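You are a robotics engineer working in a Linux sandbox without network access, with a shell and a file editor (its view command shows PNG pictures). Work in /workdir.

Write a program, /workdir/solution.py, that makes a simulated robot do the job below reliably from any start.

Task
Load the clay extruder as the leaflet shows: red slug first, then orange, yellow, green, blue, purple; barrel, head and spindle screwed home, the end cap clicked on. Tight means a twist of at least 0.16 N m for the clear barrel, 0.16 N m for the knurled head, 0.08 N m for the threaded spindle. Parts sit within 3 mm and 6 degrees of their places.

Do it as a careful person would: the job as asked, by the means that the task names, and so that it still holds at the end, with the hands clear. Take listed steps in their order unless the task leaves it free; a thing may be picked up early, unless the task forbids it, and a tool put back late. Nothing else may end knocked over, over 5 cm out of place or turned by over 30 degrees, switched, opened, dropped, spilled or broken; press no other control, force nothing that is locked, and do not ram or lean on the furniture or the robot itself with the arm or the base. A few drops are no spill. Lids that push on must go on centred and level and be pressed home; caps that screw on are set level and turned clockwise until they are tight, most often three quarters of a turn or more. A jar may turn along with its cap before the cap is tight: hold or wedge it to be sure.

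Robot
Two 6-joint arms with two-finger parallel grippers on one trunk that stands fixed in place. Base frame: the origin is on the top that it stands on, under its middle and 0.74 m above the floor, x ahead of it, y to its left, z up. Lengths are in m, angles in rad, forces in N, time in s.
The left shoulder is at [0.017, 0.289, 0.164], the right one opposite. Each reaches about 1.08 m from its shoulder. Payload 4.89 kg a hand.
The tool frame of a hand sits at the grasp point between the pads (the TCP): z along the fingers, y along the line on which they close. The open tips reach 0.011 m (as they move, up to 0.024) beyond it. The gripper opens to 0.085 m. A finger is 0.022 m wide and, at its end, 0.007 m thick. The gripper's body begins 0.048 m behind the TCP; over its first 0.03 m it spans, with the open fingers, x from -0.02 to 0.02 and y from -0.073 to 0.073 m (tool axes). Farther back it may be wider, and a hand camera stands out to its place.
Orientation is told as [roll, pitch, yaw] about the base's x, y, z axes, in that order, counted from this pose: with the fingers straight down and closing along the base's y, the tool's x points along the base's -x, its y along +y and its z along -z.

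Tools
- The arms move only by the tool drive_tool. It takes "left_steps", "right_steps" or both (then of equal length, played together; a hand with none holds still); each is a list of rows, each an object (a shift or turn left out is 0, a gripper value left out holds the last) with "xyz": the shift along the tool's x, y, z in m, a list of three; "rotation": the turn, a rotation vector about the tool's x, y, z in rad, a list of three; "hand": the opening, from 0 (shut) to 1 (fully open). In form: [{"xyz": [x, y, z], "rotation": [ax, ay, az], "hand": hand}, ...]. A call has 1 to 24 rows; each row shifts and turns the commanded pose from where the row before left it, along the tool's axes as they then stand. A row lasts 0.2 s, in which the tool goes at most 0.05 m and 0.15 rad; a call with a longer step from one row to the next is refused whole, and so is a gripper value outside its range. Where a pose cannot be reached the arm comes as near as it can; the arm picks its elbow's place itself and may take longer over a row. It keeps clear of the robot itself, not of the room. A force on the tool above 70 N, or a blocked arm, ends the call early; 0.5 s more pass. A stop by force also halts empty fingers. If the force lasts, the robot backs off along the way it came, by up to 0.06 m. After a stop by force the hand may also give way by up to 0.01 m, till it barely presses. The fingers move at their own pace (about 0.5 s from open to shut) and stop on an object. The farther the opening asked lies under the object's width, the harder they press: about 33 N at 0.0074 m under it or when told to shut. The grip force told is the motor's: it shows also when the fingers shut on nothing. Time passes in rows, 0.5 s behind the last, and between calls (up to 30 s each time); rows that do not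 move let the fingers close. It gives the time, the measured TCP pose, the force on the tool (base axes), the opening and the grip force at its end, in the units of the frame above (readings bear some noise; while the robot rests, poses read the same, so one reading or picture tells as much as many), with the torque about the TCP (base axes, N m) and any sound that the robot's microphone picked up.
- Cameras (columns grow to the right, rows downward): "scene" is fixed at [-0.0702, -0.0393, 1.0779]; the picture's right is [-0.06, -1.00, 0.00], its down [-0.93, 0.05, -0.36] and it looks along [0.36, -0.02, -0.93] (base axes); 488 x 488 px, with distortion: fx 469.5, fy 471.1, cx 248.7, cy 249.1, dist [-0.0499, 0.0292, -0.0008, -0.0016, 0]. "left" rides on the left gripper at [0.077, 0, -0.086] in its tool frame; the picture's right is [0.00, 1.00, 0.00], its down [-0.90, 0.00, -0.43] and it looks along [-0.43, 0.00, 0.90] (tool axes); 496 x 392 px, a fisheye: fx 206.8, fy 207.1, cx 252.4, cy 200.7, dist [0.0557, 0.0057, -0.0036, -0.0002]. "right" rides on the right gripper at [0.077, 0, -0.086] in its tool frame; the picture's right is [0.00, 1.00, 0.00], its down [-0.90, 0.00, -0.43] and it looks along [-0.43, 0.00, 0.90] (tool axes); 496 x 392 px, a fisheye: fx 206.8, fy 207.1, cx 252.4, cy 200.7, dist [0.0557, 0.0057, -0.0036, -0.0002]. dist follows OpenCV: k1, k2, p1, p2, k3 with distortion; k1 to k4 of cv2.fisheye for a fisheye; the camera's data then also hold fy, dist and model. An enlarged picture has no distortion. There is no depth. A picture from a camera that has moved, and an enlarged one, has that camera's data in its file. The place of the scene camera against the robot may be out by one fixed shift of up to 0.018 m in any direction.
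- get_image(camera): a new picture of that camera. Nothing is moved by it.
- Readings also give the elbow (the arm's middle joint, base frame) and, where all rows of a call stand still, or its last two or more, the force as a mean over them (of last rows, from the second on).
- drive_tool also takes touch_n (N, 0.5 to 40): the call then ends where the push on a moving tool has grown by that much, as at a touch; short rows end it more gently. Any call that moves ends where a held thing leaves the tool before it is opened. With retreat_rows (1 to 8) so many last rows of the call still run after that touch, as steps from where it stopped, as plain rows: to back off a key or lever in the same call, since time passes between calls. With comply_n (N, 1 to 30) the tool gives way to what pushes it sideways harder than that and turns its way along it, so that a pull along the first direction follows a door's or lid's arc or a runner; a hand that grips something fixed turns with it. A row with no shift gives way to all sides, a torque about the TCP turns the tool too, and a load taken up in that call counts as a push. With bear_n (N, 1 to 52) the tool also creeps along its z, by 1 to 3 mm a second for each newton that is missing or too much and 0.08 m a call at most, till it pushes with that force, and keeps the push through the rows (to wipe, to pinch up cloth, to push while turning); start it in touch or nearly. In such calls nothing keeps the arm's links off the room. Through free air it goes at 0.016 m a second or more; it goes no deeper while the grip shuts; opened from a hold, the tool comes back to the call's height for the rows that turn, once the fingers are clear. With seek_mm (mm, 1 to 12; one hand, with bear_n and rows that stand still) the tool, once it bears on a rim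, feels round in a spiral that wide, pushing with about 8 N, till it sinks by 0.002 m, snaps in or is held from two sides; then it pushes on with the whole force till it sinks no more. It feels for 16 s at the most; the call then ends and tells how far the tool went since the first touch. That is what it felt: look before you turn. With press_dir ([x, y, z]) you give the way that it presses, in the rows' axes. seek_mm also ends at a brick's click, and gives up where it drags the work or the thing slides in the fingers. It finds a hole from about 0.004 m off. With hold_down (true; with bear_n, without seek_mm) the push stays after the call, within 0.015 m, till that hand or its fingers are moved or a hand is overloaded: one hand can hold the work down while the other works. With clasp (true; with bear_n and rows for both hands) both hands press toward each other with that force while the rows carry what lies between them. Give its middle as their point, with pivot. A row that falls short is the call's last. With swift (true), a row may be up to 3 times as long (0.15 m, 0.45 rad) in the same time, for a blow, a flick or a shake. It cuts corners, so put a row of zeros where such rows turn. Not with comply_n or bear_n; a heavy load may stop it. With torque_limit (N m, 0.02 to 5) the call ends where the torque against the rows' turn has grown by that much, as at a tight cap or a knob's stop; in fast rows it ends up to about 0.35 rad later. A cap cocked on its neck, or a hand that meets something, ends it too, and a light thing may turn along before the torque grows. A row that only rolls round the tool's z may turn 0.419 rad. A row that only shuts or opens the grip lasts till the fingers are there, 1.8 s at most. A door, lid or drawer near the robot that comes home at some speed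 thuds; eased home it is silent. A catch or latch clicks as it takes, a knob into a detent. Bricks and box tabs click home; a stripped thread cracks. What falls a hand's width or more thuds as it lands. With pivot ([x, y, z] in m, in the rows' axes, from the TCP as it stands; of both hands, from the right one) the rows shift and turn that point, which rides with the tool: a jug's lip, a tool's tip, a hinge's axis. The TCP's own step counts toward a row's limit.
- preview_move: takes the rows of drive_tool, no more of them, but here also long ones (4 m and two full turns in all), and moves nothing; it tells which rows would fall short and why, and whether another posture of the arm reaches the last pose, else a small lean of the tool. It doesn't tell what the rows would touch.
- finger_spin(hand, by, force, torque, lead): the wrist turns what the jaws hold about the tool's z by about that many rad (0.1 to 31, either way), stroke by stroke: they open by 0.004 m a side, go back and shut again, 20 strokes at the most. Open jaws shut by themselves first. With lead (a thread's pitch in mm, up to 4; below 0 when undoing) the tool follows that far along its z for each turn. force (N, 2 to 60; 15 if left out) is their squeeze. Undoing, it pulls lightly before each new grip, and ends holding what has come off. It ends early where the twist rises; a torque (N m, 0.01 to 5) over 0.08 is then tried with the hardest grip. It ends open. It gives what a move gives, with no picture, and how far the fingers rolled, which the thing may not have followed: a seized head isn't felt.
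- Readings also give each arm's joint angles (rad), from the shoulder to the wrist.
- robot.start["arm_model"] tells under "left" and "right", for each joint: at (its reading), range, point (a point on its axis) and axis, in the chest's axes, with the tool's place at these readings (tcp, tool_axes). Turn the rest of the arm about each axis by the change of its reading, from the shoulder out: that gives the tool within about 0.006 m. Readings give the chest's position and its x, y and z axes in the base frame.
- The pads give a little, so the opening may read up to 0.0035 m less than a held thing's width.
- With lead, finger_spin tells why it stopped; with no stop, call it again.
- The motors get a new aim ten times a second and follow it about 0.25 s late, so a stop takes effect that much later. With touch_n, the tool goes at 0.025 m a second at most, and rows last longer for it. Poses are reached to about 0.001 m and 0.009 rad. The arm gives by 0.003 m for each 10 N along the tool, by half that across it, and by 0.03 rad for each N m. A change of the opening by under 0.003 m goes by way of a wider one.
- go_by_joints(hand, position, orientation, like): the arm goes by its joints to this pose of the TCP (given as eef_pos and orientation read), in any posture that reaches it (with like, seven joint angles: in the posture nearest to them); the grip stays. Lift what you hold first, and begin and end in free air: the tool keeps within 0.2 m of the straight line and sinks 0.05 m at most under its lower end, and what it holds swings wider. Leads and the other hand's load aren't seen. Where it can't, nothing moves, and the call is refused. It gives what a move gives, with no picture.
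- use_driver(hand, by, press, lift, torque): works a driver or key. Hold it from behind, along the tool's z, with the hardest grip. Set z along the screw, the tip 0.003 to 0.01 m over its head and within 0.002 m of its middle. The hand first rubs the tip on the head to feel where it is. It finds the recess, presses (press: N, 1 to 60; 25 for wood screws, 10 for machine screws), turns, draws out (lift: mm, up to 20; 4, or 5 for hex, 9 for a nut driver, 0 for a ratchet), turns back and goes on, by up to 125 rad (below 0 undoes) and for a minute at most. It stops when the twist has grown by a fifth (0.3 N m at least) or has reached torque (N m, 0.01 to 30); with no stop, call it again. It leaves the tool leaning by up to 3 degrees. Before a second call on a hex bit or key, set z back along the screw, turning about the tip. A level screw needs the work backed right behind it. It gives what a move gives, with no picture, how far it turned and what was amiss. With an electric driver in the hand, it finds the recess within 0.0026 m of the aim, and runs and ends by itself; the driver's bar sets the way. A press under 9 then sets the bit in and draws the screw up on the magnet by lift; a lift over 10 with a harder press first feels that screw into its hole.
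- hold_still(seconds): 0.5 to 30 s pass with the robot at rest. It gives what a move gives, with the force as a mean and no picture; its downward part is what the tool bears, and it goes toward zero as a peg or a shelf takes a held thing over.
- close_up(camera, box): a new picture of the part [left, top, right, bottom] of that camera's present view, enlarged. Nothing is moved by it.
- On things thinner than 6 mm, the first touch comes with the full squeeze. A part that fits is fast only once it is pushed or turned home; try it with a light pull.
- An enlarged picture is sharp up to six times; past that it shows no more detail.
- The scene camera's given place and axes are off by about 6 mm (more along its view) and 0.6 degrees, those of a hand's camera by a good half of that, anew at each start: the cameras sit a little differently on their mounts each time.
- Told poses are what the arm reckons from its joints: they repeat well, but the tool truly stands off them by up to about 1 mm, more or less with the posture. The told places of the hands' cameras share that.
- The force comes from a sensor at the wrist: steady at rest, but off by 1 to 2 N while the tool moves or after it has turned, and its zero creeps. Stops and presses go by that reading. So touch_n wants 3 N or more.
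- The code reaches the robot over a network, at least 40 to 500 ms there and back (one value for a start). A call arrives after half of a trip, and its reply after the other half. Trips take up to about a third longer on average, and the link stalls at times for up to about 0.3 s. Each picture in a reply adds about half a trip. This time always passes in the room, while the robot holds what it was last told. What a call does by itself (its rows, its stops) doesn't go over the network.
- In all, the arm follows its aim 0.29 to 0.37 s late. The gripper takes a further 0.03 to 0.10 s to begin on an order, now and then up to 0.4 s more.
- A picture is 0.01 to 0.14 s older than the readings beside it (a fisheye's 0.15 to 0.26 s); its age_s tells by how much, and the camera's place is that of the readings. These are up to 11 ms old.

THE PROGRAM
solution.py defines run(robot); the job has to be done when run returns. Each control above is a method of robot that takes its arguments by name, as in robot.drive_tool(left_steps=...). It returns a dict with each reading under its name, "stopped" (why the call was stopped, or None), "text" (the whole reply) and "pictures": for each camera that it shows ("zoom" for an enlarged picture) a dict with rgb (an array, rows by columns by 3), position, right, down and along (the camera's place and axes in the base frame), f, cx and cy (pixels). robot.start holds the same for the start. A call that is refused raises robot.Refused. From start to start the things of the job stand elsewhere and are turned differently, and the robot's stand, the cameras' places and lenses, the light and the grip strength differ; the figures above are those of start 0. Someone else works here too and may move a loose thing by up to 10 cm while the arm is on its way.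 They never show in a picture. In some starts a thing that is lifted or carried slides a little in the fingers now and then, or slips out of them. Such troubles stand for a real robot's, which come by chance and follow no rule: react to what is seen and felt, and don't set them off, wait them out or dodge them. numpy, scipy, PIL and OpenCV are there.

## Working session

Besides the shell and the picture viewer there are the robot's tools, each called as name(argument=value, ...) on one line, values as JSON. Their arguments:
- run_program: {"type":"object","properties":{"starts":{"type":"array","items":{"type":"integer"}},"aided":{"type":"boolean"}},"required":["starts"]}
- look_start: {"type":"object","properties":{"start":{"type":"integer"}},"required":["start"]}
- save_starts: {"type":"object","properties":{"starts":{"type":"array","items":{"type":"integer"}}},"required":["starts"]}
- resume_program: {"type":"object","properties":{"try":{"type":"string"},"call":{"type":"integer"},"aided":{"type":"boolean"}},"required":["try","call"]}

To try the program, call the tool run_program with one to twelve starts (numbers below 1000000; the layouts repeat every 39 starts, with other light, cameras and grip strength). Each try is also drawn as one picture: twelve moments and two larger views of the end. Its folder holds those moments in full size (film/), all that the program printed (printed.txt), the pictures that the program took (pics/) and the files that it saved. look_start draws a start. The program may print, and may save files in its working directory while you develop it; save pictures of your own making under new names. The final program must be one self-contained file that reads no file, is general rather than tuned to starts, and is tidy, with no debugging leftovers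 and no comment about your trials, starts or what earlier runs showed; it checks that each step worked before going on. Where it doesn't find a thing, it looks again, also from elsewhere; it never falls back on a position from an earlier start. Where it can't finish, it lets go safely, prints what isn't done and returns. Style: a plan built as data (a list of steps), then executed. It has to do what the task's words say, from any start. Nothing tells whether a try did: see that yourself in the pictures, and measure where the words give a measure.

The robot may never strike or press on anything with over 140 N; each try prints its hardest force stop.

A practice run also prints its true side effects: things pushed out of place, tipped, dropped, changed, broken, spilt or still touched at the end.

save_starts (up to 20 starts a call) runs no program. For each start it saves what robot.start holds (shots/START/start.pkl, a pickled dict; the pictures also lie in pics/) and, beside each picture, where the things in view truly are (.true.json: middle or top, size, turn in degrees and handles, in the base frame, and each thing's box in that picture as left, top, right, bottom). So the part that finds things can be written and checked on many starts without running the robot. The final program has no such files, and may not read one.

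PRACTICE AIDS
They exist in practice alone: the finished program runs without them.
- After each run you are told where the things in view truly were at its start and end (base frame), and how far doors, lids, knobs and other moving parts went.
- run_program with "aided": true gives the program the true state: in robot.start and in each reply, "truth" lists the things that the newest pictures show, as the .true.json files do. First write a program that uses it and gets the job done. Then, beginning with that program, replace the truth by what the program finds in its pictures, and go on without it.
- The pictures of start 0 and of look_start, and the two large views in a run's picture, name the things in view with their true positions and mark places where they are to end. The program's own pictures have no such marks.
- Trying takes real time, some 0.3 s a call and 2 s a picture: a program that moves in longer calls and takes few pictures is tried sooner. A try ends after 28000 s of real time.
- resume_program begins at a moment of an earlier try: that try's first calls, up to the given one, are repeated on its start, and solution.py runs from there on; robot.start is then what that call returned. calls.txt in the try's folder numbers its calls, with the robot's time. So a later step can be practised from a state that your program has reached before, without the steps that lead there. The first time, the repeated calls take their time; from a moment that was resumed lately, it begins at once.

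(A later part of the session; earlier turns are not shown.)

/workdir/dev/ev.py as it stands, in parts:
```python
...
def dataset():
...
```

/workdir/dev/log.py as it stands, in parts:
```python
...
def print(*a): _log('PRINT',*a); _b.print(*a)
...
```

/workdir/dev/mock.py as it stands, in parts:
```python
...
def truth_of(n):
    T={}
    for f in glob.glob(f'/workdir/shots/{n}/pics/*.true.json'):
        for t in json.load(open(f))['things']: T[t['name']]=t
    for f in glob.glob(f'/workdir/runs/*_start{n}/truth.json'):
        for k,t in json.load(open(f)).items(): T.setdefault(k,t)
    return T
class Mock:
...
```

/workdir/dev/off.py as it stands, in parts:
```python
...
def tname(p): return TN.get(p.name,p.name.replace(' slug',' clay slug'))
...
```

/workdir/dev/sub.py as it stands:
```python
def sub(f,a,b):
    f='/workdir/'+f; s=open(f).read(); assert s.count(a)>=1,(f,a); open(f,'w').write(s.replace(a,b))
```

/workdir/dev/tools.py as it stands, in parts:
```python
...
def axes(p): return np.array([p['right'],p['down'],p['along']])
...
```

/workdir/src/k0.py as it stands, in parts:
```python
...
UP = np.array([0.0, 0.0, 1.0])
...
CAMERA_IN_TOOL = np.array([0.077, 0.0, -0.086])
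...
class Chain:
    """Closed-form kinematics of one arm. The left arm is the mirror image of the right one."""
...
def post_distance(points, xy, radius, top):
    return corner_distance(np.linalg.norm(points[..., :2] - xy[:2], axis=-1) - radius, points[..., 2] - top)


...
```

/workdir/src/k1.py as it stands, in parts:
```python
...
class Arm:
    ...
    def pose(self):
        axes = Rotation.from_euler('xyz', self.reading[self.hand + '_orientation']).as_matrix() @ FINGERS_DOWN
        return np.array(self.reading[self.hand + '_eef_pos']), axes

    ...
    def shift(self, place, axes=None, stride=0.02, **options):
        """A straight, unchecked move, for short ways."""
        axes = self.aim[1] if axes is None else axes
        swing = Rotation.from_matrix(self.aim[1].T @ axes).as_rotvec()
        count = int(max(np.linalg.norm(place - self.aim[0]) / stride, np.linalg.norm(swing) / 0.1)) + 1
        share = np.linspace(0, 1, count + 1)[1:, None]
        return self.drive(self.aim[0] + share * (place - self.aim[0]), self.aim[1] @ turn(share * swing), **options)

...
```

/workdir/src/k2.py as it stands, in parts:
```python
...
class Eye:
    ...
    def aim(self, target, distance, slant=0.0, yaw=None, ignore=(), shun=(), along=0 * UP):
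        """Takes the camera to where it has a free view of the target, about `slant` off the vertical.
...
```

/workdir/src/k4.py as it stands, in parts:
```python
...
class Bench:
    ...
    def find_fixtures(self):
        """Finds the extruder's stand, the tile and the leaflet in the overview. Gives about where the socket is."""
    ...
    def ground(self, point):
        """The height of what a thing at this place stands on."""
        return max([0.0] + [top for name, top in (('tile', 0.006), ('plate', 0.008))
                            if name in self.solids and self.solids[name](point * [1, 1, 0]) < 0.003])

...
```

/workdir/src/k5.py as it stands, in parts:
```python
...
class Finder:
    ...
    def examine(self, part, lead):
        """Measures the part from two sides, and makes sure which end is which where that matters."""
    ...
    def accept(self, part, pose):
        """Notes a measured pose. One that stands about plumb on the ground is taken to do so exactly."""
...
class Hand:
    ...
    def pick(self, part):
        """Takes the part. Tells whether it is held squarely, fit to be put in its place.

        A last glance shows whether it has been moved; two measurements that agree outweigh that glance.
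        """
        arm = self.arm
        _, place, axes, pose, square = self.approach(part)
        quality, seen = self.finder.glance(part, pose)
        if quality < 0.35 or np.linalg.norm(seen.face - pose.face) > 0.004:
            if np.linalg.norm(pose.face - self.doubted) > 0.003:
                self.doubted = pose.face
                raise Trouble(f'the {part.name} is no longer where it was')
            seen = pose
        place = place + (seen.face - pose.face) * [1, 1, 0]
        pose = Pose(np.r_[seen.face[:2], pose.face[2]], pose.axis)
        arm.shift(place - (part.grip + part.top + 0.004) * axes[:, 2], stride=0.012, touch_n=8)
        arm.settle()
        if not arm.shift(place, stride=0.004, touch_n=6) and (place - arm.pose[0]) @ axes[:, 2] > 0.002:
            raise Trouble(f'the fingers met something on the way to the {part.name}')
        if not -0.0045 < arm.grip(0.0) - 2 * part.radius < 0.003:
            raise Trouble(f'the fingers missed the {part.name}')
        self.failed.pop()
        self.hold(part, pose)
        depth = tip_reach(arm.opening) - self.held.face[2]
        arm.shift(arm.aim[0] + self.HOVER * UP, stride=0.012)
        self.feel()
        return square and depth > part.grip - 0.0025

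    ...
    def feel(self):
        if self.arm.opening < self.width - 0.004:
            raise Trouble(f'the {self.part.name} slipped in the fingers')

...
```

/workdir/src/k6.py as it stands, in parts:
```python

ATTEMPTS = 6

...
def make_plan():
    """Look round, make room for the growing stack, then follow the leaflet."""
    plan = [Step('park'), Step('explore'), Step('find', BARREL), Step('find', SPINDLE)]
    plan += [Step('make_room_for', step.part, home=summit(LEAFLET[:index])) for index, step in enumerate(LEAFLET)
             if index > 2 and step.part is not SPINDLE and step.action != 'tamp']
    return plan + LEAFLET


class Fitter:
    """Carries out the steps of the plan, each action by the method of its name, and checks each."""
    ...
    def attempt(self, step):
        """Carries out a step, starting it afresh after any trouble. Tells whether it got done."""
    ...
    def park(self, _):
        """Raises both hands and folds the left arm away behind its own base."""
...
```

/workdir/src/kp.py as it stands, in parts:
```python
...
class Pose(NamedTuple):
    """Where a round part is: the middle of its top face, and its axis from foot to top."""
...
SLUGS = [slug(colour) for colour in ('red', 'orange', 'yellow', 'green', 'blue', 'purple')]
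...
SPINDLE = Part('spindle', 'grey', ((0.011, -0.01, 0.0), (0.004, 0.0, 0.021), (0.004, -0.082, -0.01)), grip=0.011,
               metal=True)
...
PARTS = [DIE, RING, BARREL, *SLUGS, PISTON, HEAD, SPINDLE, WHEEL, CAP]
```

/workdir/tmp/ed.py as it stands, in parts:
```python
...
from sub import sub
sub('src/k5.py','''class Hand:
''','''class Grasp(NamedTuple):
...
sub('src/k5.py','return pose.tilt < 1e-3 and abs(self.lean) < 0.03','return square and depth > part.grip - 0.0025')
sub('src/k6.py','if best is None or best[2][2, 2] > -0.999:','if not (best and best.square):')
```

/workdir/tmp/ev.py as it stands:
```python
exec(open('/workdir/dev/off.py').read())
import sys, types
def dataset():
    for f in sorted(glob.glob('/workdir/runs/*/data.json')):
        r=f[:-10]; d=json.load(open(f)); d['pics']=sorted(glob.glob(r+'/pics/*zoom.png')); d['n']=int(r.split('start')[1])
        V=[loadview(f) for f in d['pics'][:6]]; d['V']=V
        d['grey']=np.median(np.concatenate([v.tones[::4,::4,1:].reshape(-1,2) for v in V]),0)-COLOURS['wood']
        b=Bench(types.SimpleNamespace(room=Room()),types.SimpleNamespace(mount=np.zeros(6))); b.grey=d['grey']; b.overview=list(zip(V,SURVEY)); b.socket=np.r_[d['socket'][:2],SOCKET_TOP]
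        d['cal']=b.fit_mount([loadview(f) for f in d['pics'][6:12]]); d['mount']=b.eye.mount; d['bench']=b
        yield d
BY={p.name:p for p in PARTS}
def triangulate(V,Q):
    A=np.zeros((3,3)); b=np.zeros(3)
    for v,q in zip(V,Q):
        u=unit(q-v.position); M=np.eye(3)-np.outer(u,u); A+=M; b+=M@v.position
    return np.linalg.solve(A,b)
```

```bash
cd /workdir && python3 - <<'EOF'
exec(open('dev/sub.py').read())
sub('src/k6.py','ATTEMPTS = 6','ATTEMPTS = 8')
sub('src/k5.py','''        arm.shift(arm.aim[0] + self.HOVER * UP, stride=0.012)
        self.feel()
''','''        under_shelf = pose.face[2] < 0.04 and self.bench.solids['stand'](pose.face) < part.radius
        arm.shift(arm.aim[0] + self.HOVER * (-axes[:, 2] if under_shelf else UP), stride=0.012)
        self.feel()
''')
EOF
nproc; cat dev/mock.py; cat dev/ev.py | head -40; ls shots | tr '\n' ' '; python3 - <<'EOF'
import json,glob
f=sorted(glob.glob('/workdir/runs/048_start1/meta.txt'))[0]
m=json.loads(open(f).readline()); print(list(m['truth'].items())[:2])
EOF
```

```text
2
import pickle, json, glob, numpy as np
from scipy.spatial.transform import Rotation as Rot_
np.set_printoptions(precision=3,suppress=True,linewidth=200)
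def truth_of(n):
    T={}
    for f in glob.glob(f'/workdir/shots/{n}/pics/*.true.json'):
        for t in json.load(open(f))['things']: T[t['name']]=t
    for f in glob.glob(f'/workdir/runs/*_start{n}/truth.json'):
        for k,t in json.load(open(f)).items(): T.setdefault(k,t)
    return T
class Mock:
    class Refused(Exception): pass
    def __init__(s,n):
        s.start=pickle.load(open(f'/workdir/shots/{n}/start.pkl','rb')); s.start['truth']=list(truth_of(n).values()); s.t=0
        F=np.diag([-1.,1,-1]); s.F=F
        s.p={h:np.array(s.start[h+'_eef_pos']) for h in ('left','right')}; s.R={h:Rot_.from_euler('xyz',s.start[h+'_orientation']).as_matrix()@F for h in ('left','right')}; s.o={h:0.085 for h in s.p}
    def rep(s):
        d=dict(stopped=None,text='',t=round(s.t,1),pictures={})
        for h in s.p: d.update({h+'_eef_pos':s.p[h].tolist(),h+'_orientation':Rot_.from_matrix(s.R[h]@s.F).as_euler('xyz').tolist(),h+'_opening':s.o[h],h+'_wrist_force':[0,0,0]})
        return d
    def drive_tool(s,**k):
        for h in s.p:
            rows=k.get(h+'_steps',[]); assert len(rows)<=24
            for r in rows:
                x=np.array(r.get('xyz',[0,0,0])); w=np.array(r.get('rotation',[0,0,0])); assert np.linalg.norm(x)<=0.05 and np.linalg.norm(w)<=0.15,(x,w)
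                s.p[h]=s.p[h]+s.R[h]@x; s.R[h]=s.R[h]@Rot_.from_rotvec(w).as_matrix(); s.t+=0.2
                if 'hand' in r: s.o[h]=r['hand']*0.085
        s.t+=0.8
        return s.rep()
    def hold_still(s,seconds): s.t+=seconds; return s.rep()
    def cam(s,h):
        a=0.4443; A=np.array([[0,1,0],[-np.cos(a),0,-np.sin(a)],[-np.sin(a),0,np.cos(a)]])@s.R[h].T
        return dict(s.start['pictures'][h],position=s.p[h]+s.R[h]@[0.077,0,-0.086],right=A[0],down=A[1],along=A[2])
    def get_image(s,camera): return dict(pictures={camera:s.cam(camera)})
    def close_up(s,camera,box):
        assert box[0]>=0 and box[1]>=0 and box[2]<=496 and box[3]<=392,box
        return dict(pictures={'zoom':dict(s.cam(camera),rgb=np.zeros((496,496,3),np.uint8))})
exec(open('/workdir/dev/off.py').read())
def fit_mount(self, taken):
    views, pixels = [], []
    for view in taken:
        _, pose = search(view, SOCKET, self.socket, 0.015, [UP], whole=False)[0]
        pose, fit = refine(SOCKET, pose, [view], [0.002, 0.002, 0.004, 0.001], whole=False)
        if fit[0, FACE] > 0.4:
            views.append(view)
            pixels.append(view.project(pose.face))
    if len(views) < 4:
        raise Trouble('the socket was not found')
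    spread = np.repeat([0.003, 0.006, 0.01], [3, 3, 2])

    def misfit(x):
        socket, off = self.socket + np.r_[x[6:] * spread[6:], 0], []
        for view, pixel in zip(views, pixels):
            view.correct(x[:6] * spread[:6])
            off.append((view.project(socket) - pixel) / view.focal * np.linalg.norm(socket - view.position))
        return np.r_[np.ravel(off) / 0.00025, x]

    result = least_squares(misfit, np.zeros(8), loss='soft_l1', f_scale=2)
    self.eye.mount = result.x[:6] * spread[:6]
    self.socket = self.socket + np.r_[result.x[6:] * spread[6:], 0]
    for view, _ in self.overview:
        view.correct(self.eye.mount)

Bench.fit_mount=fit_mount
import sys, types
def dataset():
    for f in sorted(glob.glob('/workdir/runs/*/data.json')):
        r=f[:-10]; d=json.load(open(f)); d['pics']=sorted(glob.glob(r+'/pics/*zoom.png')); d['n']=int(r.split('start')[1])
        V=[loadview(f) for f in d['pics'][:6]]; d['V']=V
        d['cast']=np.float32([0,*(np.median(np.concatenate([v.tones[::4,::4,1:].reshape(-1,2) for v in V]),0)-COLOURS['wood'])])
        for v in V: v.tones-=d['cast']
        b=Bench(types.SimpleNamespace(room=Room()),types.SimpleNamespace(mount=np.zeros(6))); b.overview=list(zip(V,SURVEY_SPOTS)); b.socket=np.r_[d['socket'][:2],SOCKET_TOP]
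        d['cal']=b.fit_mount([loadview(f,cast=d['cast']) for f in d['pics'][6:12]]); d['mount']=b.eye.mount; d['bench']=b
        yield d
BY={p.name:p for p in PARTS}
def triangulate(V,Q):
    A=np.zeros((3,3)); b=np.zeros(3)
0 1 10 11 12 13 14 15 16 17 18 19 2 20 21 22 23 24 25 26 3 4 5 6 7 8 9 [('brass die', {'name': 'brass die', 'centre': [0.364, 0.114, 0.006], 'size': [0.022, 0.022, 0.011], 'yaw': 26.0, 'tilt': 0, 'foot_top_z': [0.0, 0.011]}), ('seal ring', {'name': 'seal ring', 'centre': [0.377, -0.01, 0.004], 'size': [0.029, 0.028, 0.008], 'yaw': 129.0, 'tilt': 0, 'foot_top_z': [0.0, 0.008]})]
```

```bash
cd /workdir && cat > dev/fuzz.py <<'EOF'
# python3 dev/fuzz.py FIRST LAST : planner on synthetic layouts (mock robot, no vision)
exec(open('/workdir/dev/ev.py').read())
cv2.setNumThreads(1)
D=list(dataset()); T=[truth_of(n) for n in range(27)]
POOL={p:np.array([t[tname(p)]['centre'][:2] for t in T if tname(p) in t]) for p in PARTS}
SL=np.vstack([POOL[s] for s in SLUGS]); POOL.update({s:SL for s in SLUGS})
measure=lambda p,v,near,*a:(1,Pose(near,UP)); righted=lambda p,pose,v:pose; match=lambda p,v,near,*a,**k:(1,Pose(near,UP))
def build(seed):
    rng=np.random.default_rng(seed); d=D[seed%len(D)]
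    rob=Mock(d['n']); f=Fitter(rob); f.park(0); b=f.bench; b.overview=d['bench'].overview; b.find_fixtures(); b.socket=d['bench'].socket
    t=[l for l in d['looks'] if l[0]=='spindle'][0][3]; f.finder.accept(SPINDLE,Pose(np.r_[t['centre'][:2],0.088],UP))
    for p in rng.permutation(len(PARTS)):
        p=PARTS[p]
        if p is SPINDLE: continue
        while True:
            xy=POOL[p][rng.integers(len(POOL[p]))]+rng.normal(0,0.02,2); P=np.r_[xy,0.005]
            S=b.solids; g=b.ground(P)
            if min(S['leaflet'](P)-0.02,S['trunk'](P)-0.03,S['stand'](P)-0.004,S['block'](P),post_distance(P,f.arm.chain.base,0.09,1),post_distance(P,f.idle.chain.base,0.09,1))<p.radius+0.002: continue
            if any(abs(S[k](P*[1,1,0]+0.002*UP))<0.001+p.body[-1][0] and S[k](P*[1,1,0])>-0.0049 for k in ('tile','plate') if k in S): continue
            if g>0 and p not in SLUGS: continue
            if any(np.hypot(*(q.face[:2]-xy))<p.body[-1][0]+o.body[-1][0]+0.02 for o,q in b.poses.items()): continue
            break
        f.finder.accept(p,Pose(np.r_[xy,g+p.height],UP))
    def locate(p):
        f.finder.examine(p,b.poses[p]); return b.poses[p]
    f.finder.locate=locate; f.finder.glance=lambda p,pose,**k:(1,pose)
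    f.eye.shoot=lambda t,s:types.SimpleNamespace(position=f.arm.pose[0]+f.arm.pose[1]@CAMERA_IN_TOOL)
    grip0=f.arm.grip; f.cur=None
    f.arm.grip=lambda w:grip0(w if w else 2*f.cur.radius)
    f.hand.lower=lambda face,hole:(f.arm.shift(face-f.arm.aim[1]@f.hand.held.face),0)[1]; f.arm.spin=lambda by,p,t:(f.arm.shift(f.arm.aim[0]-0.006*UP),(18.5,True))[1]
    f.click_on=f.seat; f.hand.feel=lambda:None
    pk=f.hand.pick
    def pick(p): f.cur=p; return pk(p)
    f.hand.pick=pick
    return f,rob
if __name__=='__main__' and sys.argv[0].endswith('fuzz.py'):
  import builtins
  ATTEMPTS=2
  for seed in (range(int(sys.argv[1]),int(sys.argv[2])) if len(sys.argv)==3 else map(int,sys.argv[2:])):
    f,rob=build(seed); t=time.time(); log=[]; b=f.bench
    print=lambda *a:log.append(a[0])
    for s in make_plan()[4:]:
        f.cur=s.part
        if not f.attempt(s):
            log.append('!! %s at %s'%(s,b.poses[s.part].face if s.part in b.poses else None))
            if s.action!='make_room_for': log.append('FAIL'); break
    builtins.print(seed,b.socket[:2],'sim',round(rob.t),'cpu',round(time.time()-t),log,flush=True)
EOF
export OMP_NUM_THREADS=1 OPENBLAS_NUM_THREADS=1; (python3 dev/fuzz.py 0 40 > tmp/f1.txt 2>&1 &) ; (python3 dev/fuzz.py 40 80 > tmp/f2.txt 2>&1 &); sleep 570; cat tmp/f1.txt tmp/f2.txt | cut -c1-300
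```

```text
0 [ 0.309 -0.101] sim 444 cpu 27 []
1 [ 0.26  -0.052] sim 428 cpu 26 []
2 [ 0.262 -0.051] sim 467 cpu 24 []
3 [ 0.26  -0.048] sim 402 cpu 20 []
4 [ 0.26 -0.05] sim 422 cpu 23 []
5 [ 0.312 -0.1  ] sim 464 cpu 26 []
6 [ 0.259 -0.05 ] sim 452 cpu 21 []
7 [ 0.311 -0.201] sim 422 cpu 23 []
8 [ 0.311 -0.099] sim 410 cpu 19 []
9 [ 0.261 -0.051] sim 400 cpu 21 []
10 [ 0.309 -0.101] sim 457 cpu 22 []
11 [ 0.26  -0.052] sim 451 cpu 21 []
12 [ 0.262 -0.051] sim 415 cpu 22 []
13 [ 0.26  -0.048] sim 504 cpu 28 []
14 [ 0.26 -0.05] sim 252 cpu 15 ['make room for the orange slug: no way to grip the orange slug', 'make room for the orange slug: no way to grip the orange slug', '!! make room for the orange slug at [ 0.171 -0.363  0.012]', 'load the orange slug: no way to grip the orange slug', 'load the orange sl
15 [ 0.312 -0.1  ] sim 450 cpu 21 []
16 [ 0.259 -0.05 ] sim 445 cpu 24 []
17 [ 0.311 -0.201] sim 452 cpu 20 []
18 [ 0.311 -0.099] sim 421 cpu 18 []
19 [ 0.261 -0.051] sim 542 cpu 27 []
20 [ 0.309 -0.101] sim 454 cpu 25 []
21 [ 0.26  -0.052] sim 473 cpu 24 []
40 [ 0.309 -0.101] sim 380 cpu 23 []
41 [ 0.26  -0.052] sim 417 cpu 24 []
42 [ 0.262 -0.051] sim 518 cpu 30 []
43 [ 0.26  -0.048] sim 425 cpu 21 []
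44 [ 0.26 -0.05] sim 468 cpu 25 []
45 [ 0.312 -0.1  ] sim 461 cpu 24 []
46 [ 0.259 -0.05 ] sim 304 cpu 19 ['make room for the green slug: no way to grip the green slug', 'make room for the green slug: no way to grip the green slug', '!! make room for the green slug at [ 0.158 -0.363  0.012]', 'load the green slug: no way to grip the green slug', 'load the green slug: no
47 [ 0.311 -0.201] sim 437 cpu 22 []
48 [ 0.311 -0.099] sim 430 cpu 24 []
49 [ 0.261 -0.051] sim 451 cpu 25 []
50 [ 0.309 -0.101] sim 445 cpu 22 []
51 [ 0.26  -0.052] sim 457 cpu 21 []
52 [ 0.262 -0.051] sim 466 cpu 24 []
53 [ 0.26  -0.048] sim 407 cpu 22 []
54 [ 0.26 -0.05] sim 465 cpu 25 []
55 [ 0.312 -0.1  ] sim 410 cpu 20 []
56 [ 0.259 -0.05 ] sim 438 cpu 24 []
57 [ 0.311 -0.201] sim 409 cpu 17 []
58 [ 0.311 -0.099] sim 453 cpu 20 []
59 [ 0.261 -0.051] sim 456 cpu 23 []
60 [ 0.309 -0.101] sim 445 cpu 21 []
61 [ 0.26  -0.052] sim 443 cpu 23 []
```

```bash
cd /workdir && sleep 400; cat tmp/f1.txt tmp/f2.txt | grep -v '\[\]$' | cut -c1-330; wc -l tmp/f?.txt; cat > tmp/bs.py <<'EOF'
exec(open('/workdir/dev/off.py').read())
for n in range(27):
    s=Mock(n).start; c=Chain('right',s); l=Chain('left',s); T=truth_of(n)
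    D=sorted((np.hypot(*(np.array(T[tname(p)]['centre'][:2])-c.base[:2])),p.name,T[tname(p)]['centre'][:2]) for p in PARTS if tname(p) in T)
    DL=sorted((np.hypot(*(np.array(T[tname(p)]['centre'][:2])-l.base[:2])),p.name,T[tname(p)]['centre'][:2]) for p in PARTS if tname(p) in T)
    print(n,c.base,l.base,'%.3f'%D[0][0],*D[0][1:],'| %.3f'%DL[0][0],*DL[0][1:])
EOF
python3 tmp/bs.py
```

```text
14 [ 0.26 -0.05] sim 252 cpu 15 ['make room for the orange slug: no way to grip the orange slug', 'make room for the orange slug: no way to grip the orange slug', '!! make room for the orange slug at [ 0.171 -0.363  0.012]', 'load the orange slug: no way to grip the orange slug', 'load the orange slug: no way to grip the orange 
31 [ 0.26  -0.052] sim 129 cpu 7 ['make room for the red slug: no way to grip the red slug', 'make room for the red slug: no way to grip the red slug', '!! make room for the red slug at [ 0.094 -0.29   0.012]', 'load the red slug: no way to grip the red slug', 'load the red slug: no way to grip the red slug', '!! load the red sl
36 [ 0.259 -0.05 ] sim 283 cpu 17 ['make room for the blue slug: no way to grip the blue slug', 'make room for the blue slug: no way to grip the blue slug', '!! make room for the blue slug at [ 0.06  -0.299  0.012]', 'load the blue slug: no way to grip the blue slug', 'load the blue slug: no way to grip the blue slug', '!! load 
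46 [ 0.259 -0.05 ] sim 304 cpu 19 ['make room for the green slug: no way to grip the green slug', 'make room for the green slug: no way to grip the green slug', '!! make room for the green slug at [ 0.158 -0.363  0.012]', 'load the green slug: no way to grip the green slug', 'load the green slug: no way to grip the green slug', 
66 [ 0.259 -0.05 ] sim 110 cpu 8 ['seat the seal ring: no way to grip the seal ring', 'seat the seal ring: no way to grip the seal ring', '!! seat the seal ring at [0.047 0.308 0.008]', 'FAIL']
  39 tmp/f1.txt
  38 tmp/f2.txt
  77 total
0 [ 0.06  -0.42   0.164] [0.06  0.42  0.164] 0.157 yellow slug [0.07, -0.263] | 0.228 die [0.221, 0.259]
1 [ 0.06  -0.42   0.164] [0.06  0.42  0.164] 0.153 red slug [0.152, -0.298] | 0.323 end cap [0.081, 0.098]
2 [ 0.06  -0.42   0.164] [0.06  0.42  0.164] 0.308 purple slug [0.321, -0.257] | 0.317 end cap [0.147, 0.115]
3 [ 0.06  -0.42   0.164] [0.06  0.42  0.164] 0.178 green slug [0.149, -0.266] | 0.321 die [0.154, 0.113]
4 [ 0.06  -0.42   0.164] [0.06  0.42  0.164] 0.160 blue slug [0.216, -0.386] | 0.290 barrel [0.228, 0.184]
5 [ 0.06  -0.42   0.164] [0.06  0.42  0.164] 0.154 orange slug [0.079, -0.267] | 0.277 end cap [0.233, 0.203]
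6 [ 0.06  -0.42   0.164] [0.06  0.42  0.164] 0.256 hand wheel [0.314, -0.453] | 0.211 die [0.142, 0.225]
7 [ 0.06  -0.42   0.164] [0.06  0.42  0.164] 0.160 yellow slug [0.22, -0.412] | 0.231 barrel [0.057, 0.189]
8 [ 0.06  -0.42   0.164] [0.06  0.42  0.164] 0.183 blue slug [0.134, -0.253] | 0.250 barrel [0.199, 0.213]
9 [ 0.06  -0.42   0.164] [0.06  0.42  0.164] 0.200 blue slug [0.104, -0.225] | 0.225 end cap [0.128, 0.206]
10 [ 0.06  -0.42   0.164] [0.06  0.42  0.164] 0.130 blue slug [0.179, -0.368] | 0.350 seal ring [0.338, 0.207]
11 [ 0.06  -0.42   0.164] [0.06  0.42  0.164] 0.260 green slug [0.132, -0.17] | 0.294 end cap [0.298, 0.247]
12 [ 0.06  -0.42   0.164] [0.06  0.42  0.164] 0.260 yellow slug [0.016, -0.164] | 0.196 piston [0.202, 0.285]
13 [ 0.06  -0.42   0.164] [0.06  0.42  0.164] 0.243 red slug [0.295, -0.483] | 0.342 end cap [0.217, 0.116]
14 [ 0.06  -0.42   0.164] [0.06  0.42  0.164] 0.142 green slug [0.078, -0.279] | 0.302 piston [0.007, 0.123]
15 [ 0.06  -0.42   0.164] [0.06  0.42  0.164] 0.209 green slug [0.132, -0.224] | 0.329 barrel [0.368, 0.304]
16 [ 0.06  -0.42   0.164] [0.06  0.42  0.164] 0.219 yellow slug [0.269, -0.485] | 0.405 blue slug [0.237, 0.056]
17 [ 0.06  -0.42   0.164] [0.06  0.42  0.164] 0.271 yellow slug [0.149, -0.164] | 0.251 die [0.122, 0.177]
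18 [ 0.06  -0.42   0.164] [0.06  0.42  0.164] 0.164 blue slug [0.084, -0.258] | 0.221 barrel [0.197, 0.247]
19 [ 0.06  -0.42   0.164] [0.06  0.42  0.164] 0.267 hand wheel [0.319, -0.485] | 0.356 head [0.254, 0.122]
20 [ 0.06  -0.42   0.164] [0.06  0.42  0.164] 0.147 blue slug [0.095, -0.277] | 0.269 barrel [0.215, 0.2]
21 [ 0.06  -0.42   0.164] [0.06  0.42  0.164] 0.248 blue slug [0.098, -0.175] | 0.181 seal ring [0.105, 0.245]
22 [ 0.06  -0.42   0.164] [0.06  0.42  0.164] 0.138 die [0.164, -0.329] | 0.431 end cap [0.172, 0.004]
23 [ 0.06  -0.42   0.164] [0.06  0.42  0.164] 0.243 red slug [0.164, -0.2] | 0.342 die [0.235, 0.126]
24 [ 0.06  -0.42   0.164] [0.06  0.42  0.164] 0.190 red slug [0.132, -0.244] | 0.131 seal ring [0.05, 0.289]
25 [ 0.06  -0.42   0.164] [0.06  0.42  0.164] 0.131 orange slug [0.184, -0.379] | 0.233 head [0.084, 0.188]
26 [ 0.06  -0.42   0.164] [0.06  0.42  0.164] 0.354 blue slug [0.414, -0.408] | 0.332 die [0.326, 0.221]
```

```bash
cd /workdir && ls && cat build.sh && wc -l src/*
```

```text
build.sh
dev
last.sh
mont.py
pics
runs
shots
sm.py
solution.py
src
src_bak1
src_bak2
src_bak3
src_bak4
src_bak5
start0
tmp
#!/bin/bash
cd /workdir; cat src/k0.py src/kp.py src/k1.py src/k2.py src/k3.py src/k4.py $(ls src/k5.py src/k6.py 2>/dev/null) "$@" > solution.py; python3 -m py_compile solution.py && rm -rf __pycache__
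  163 src/k0.py
  218 src/k1.py
   82 src/k2.py
  246 src/k3.py
  146 src/k4.py
  340 src/k5.py
  216 src/k6.py
  111 src/kp.py
 1522 total
```

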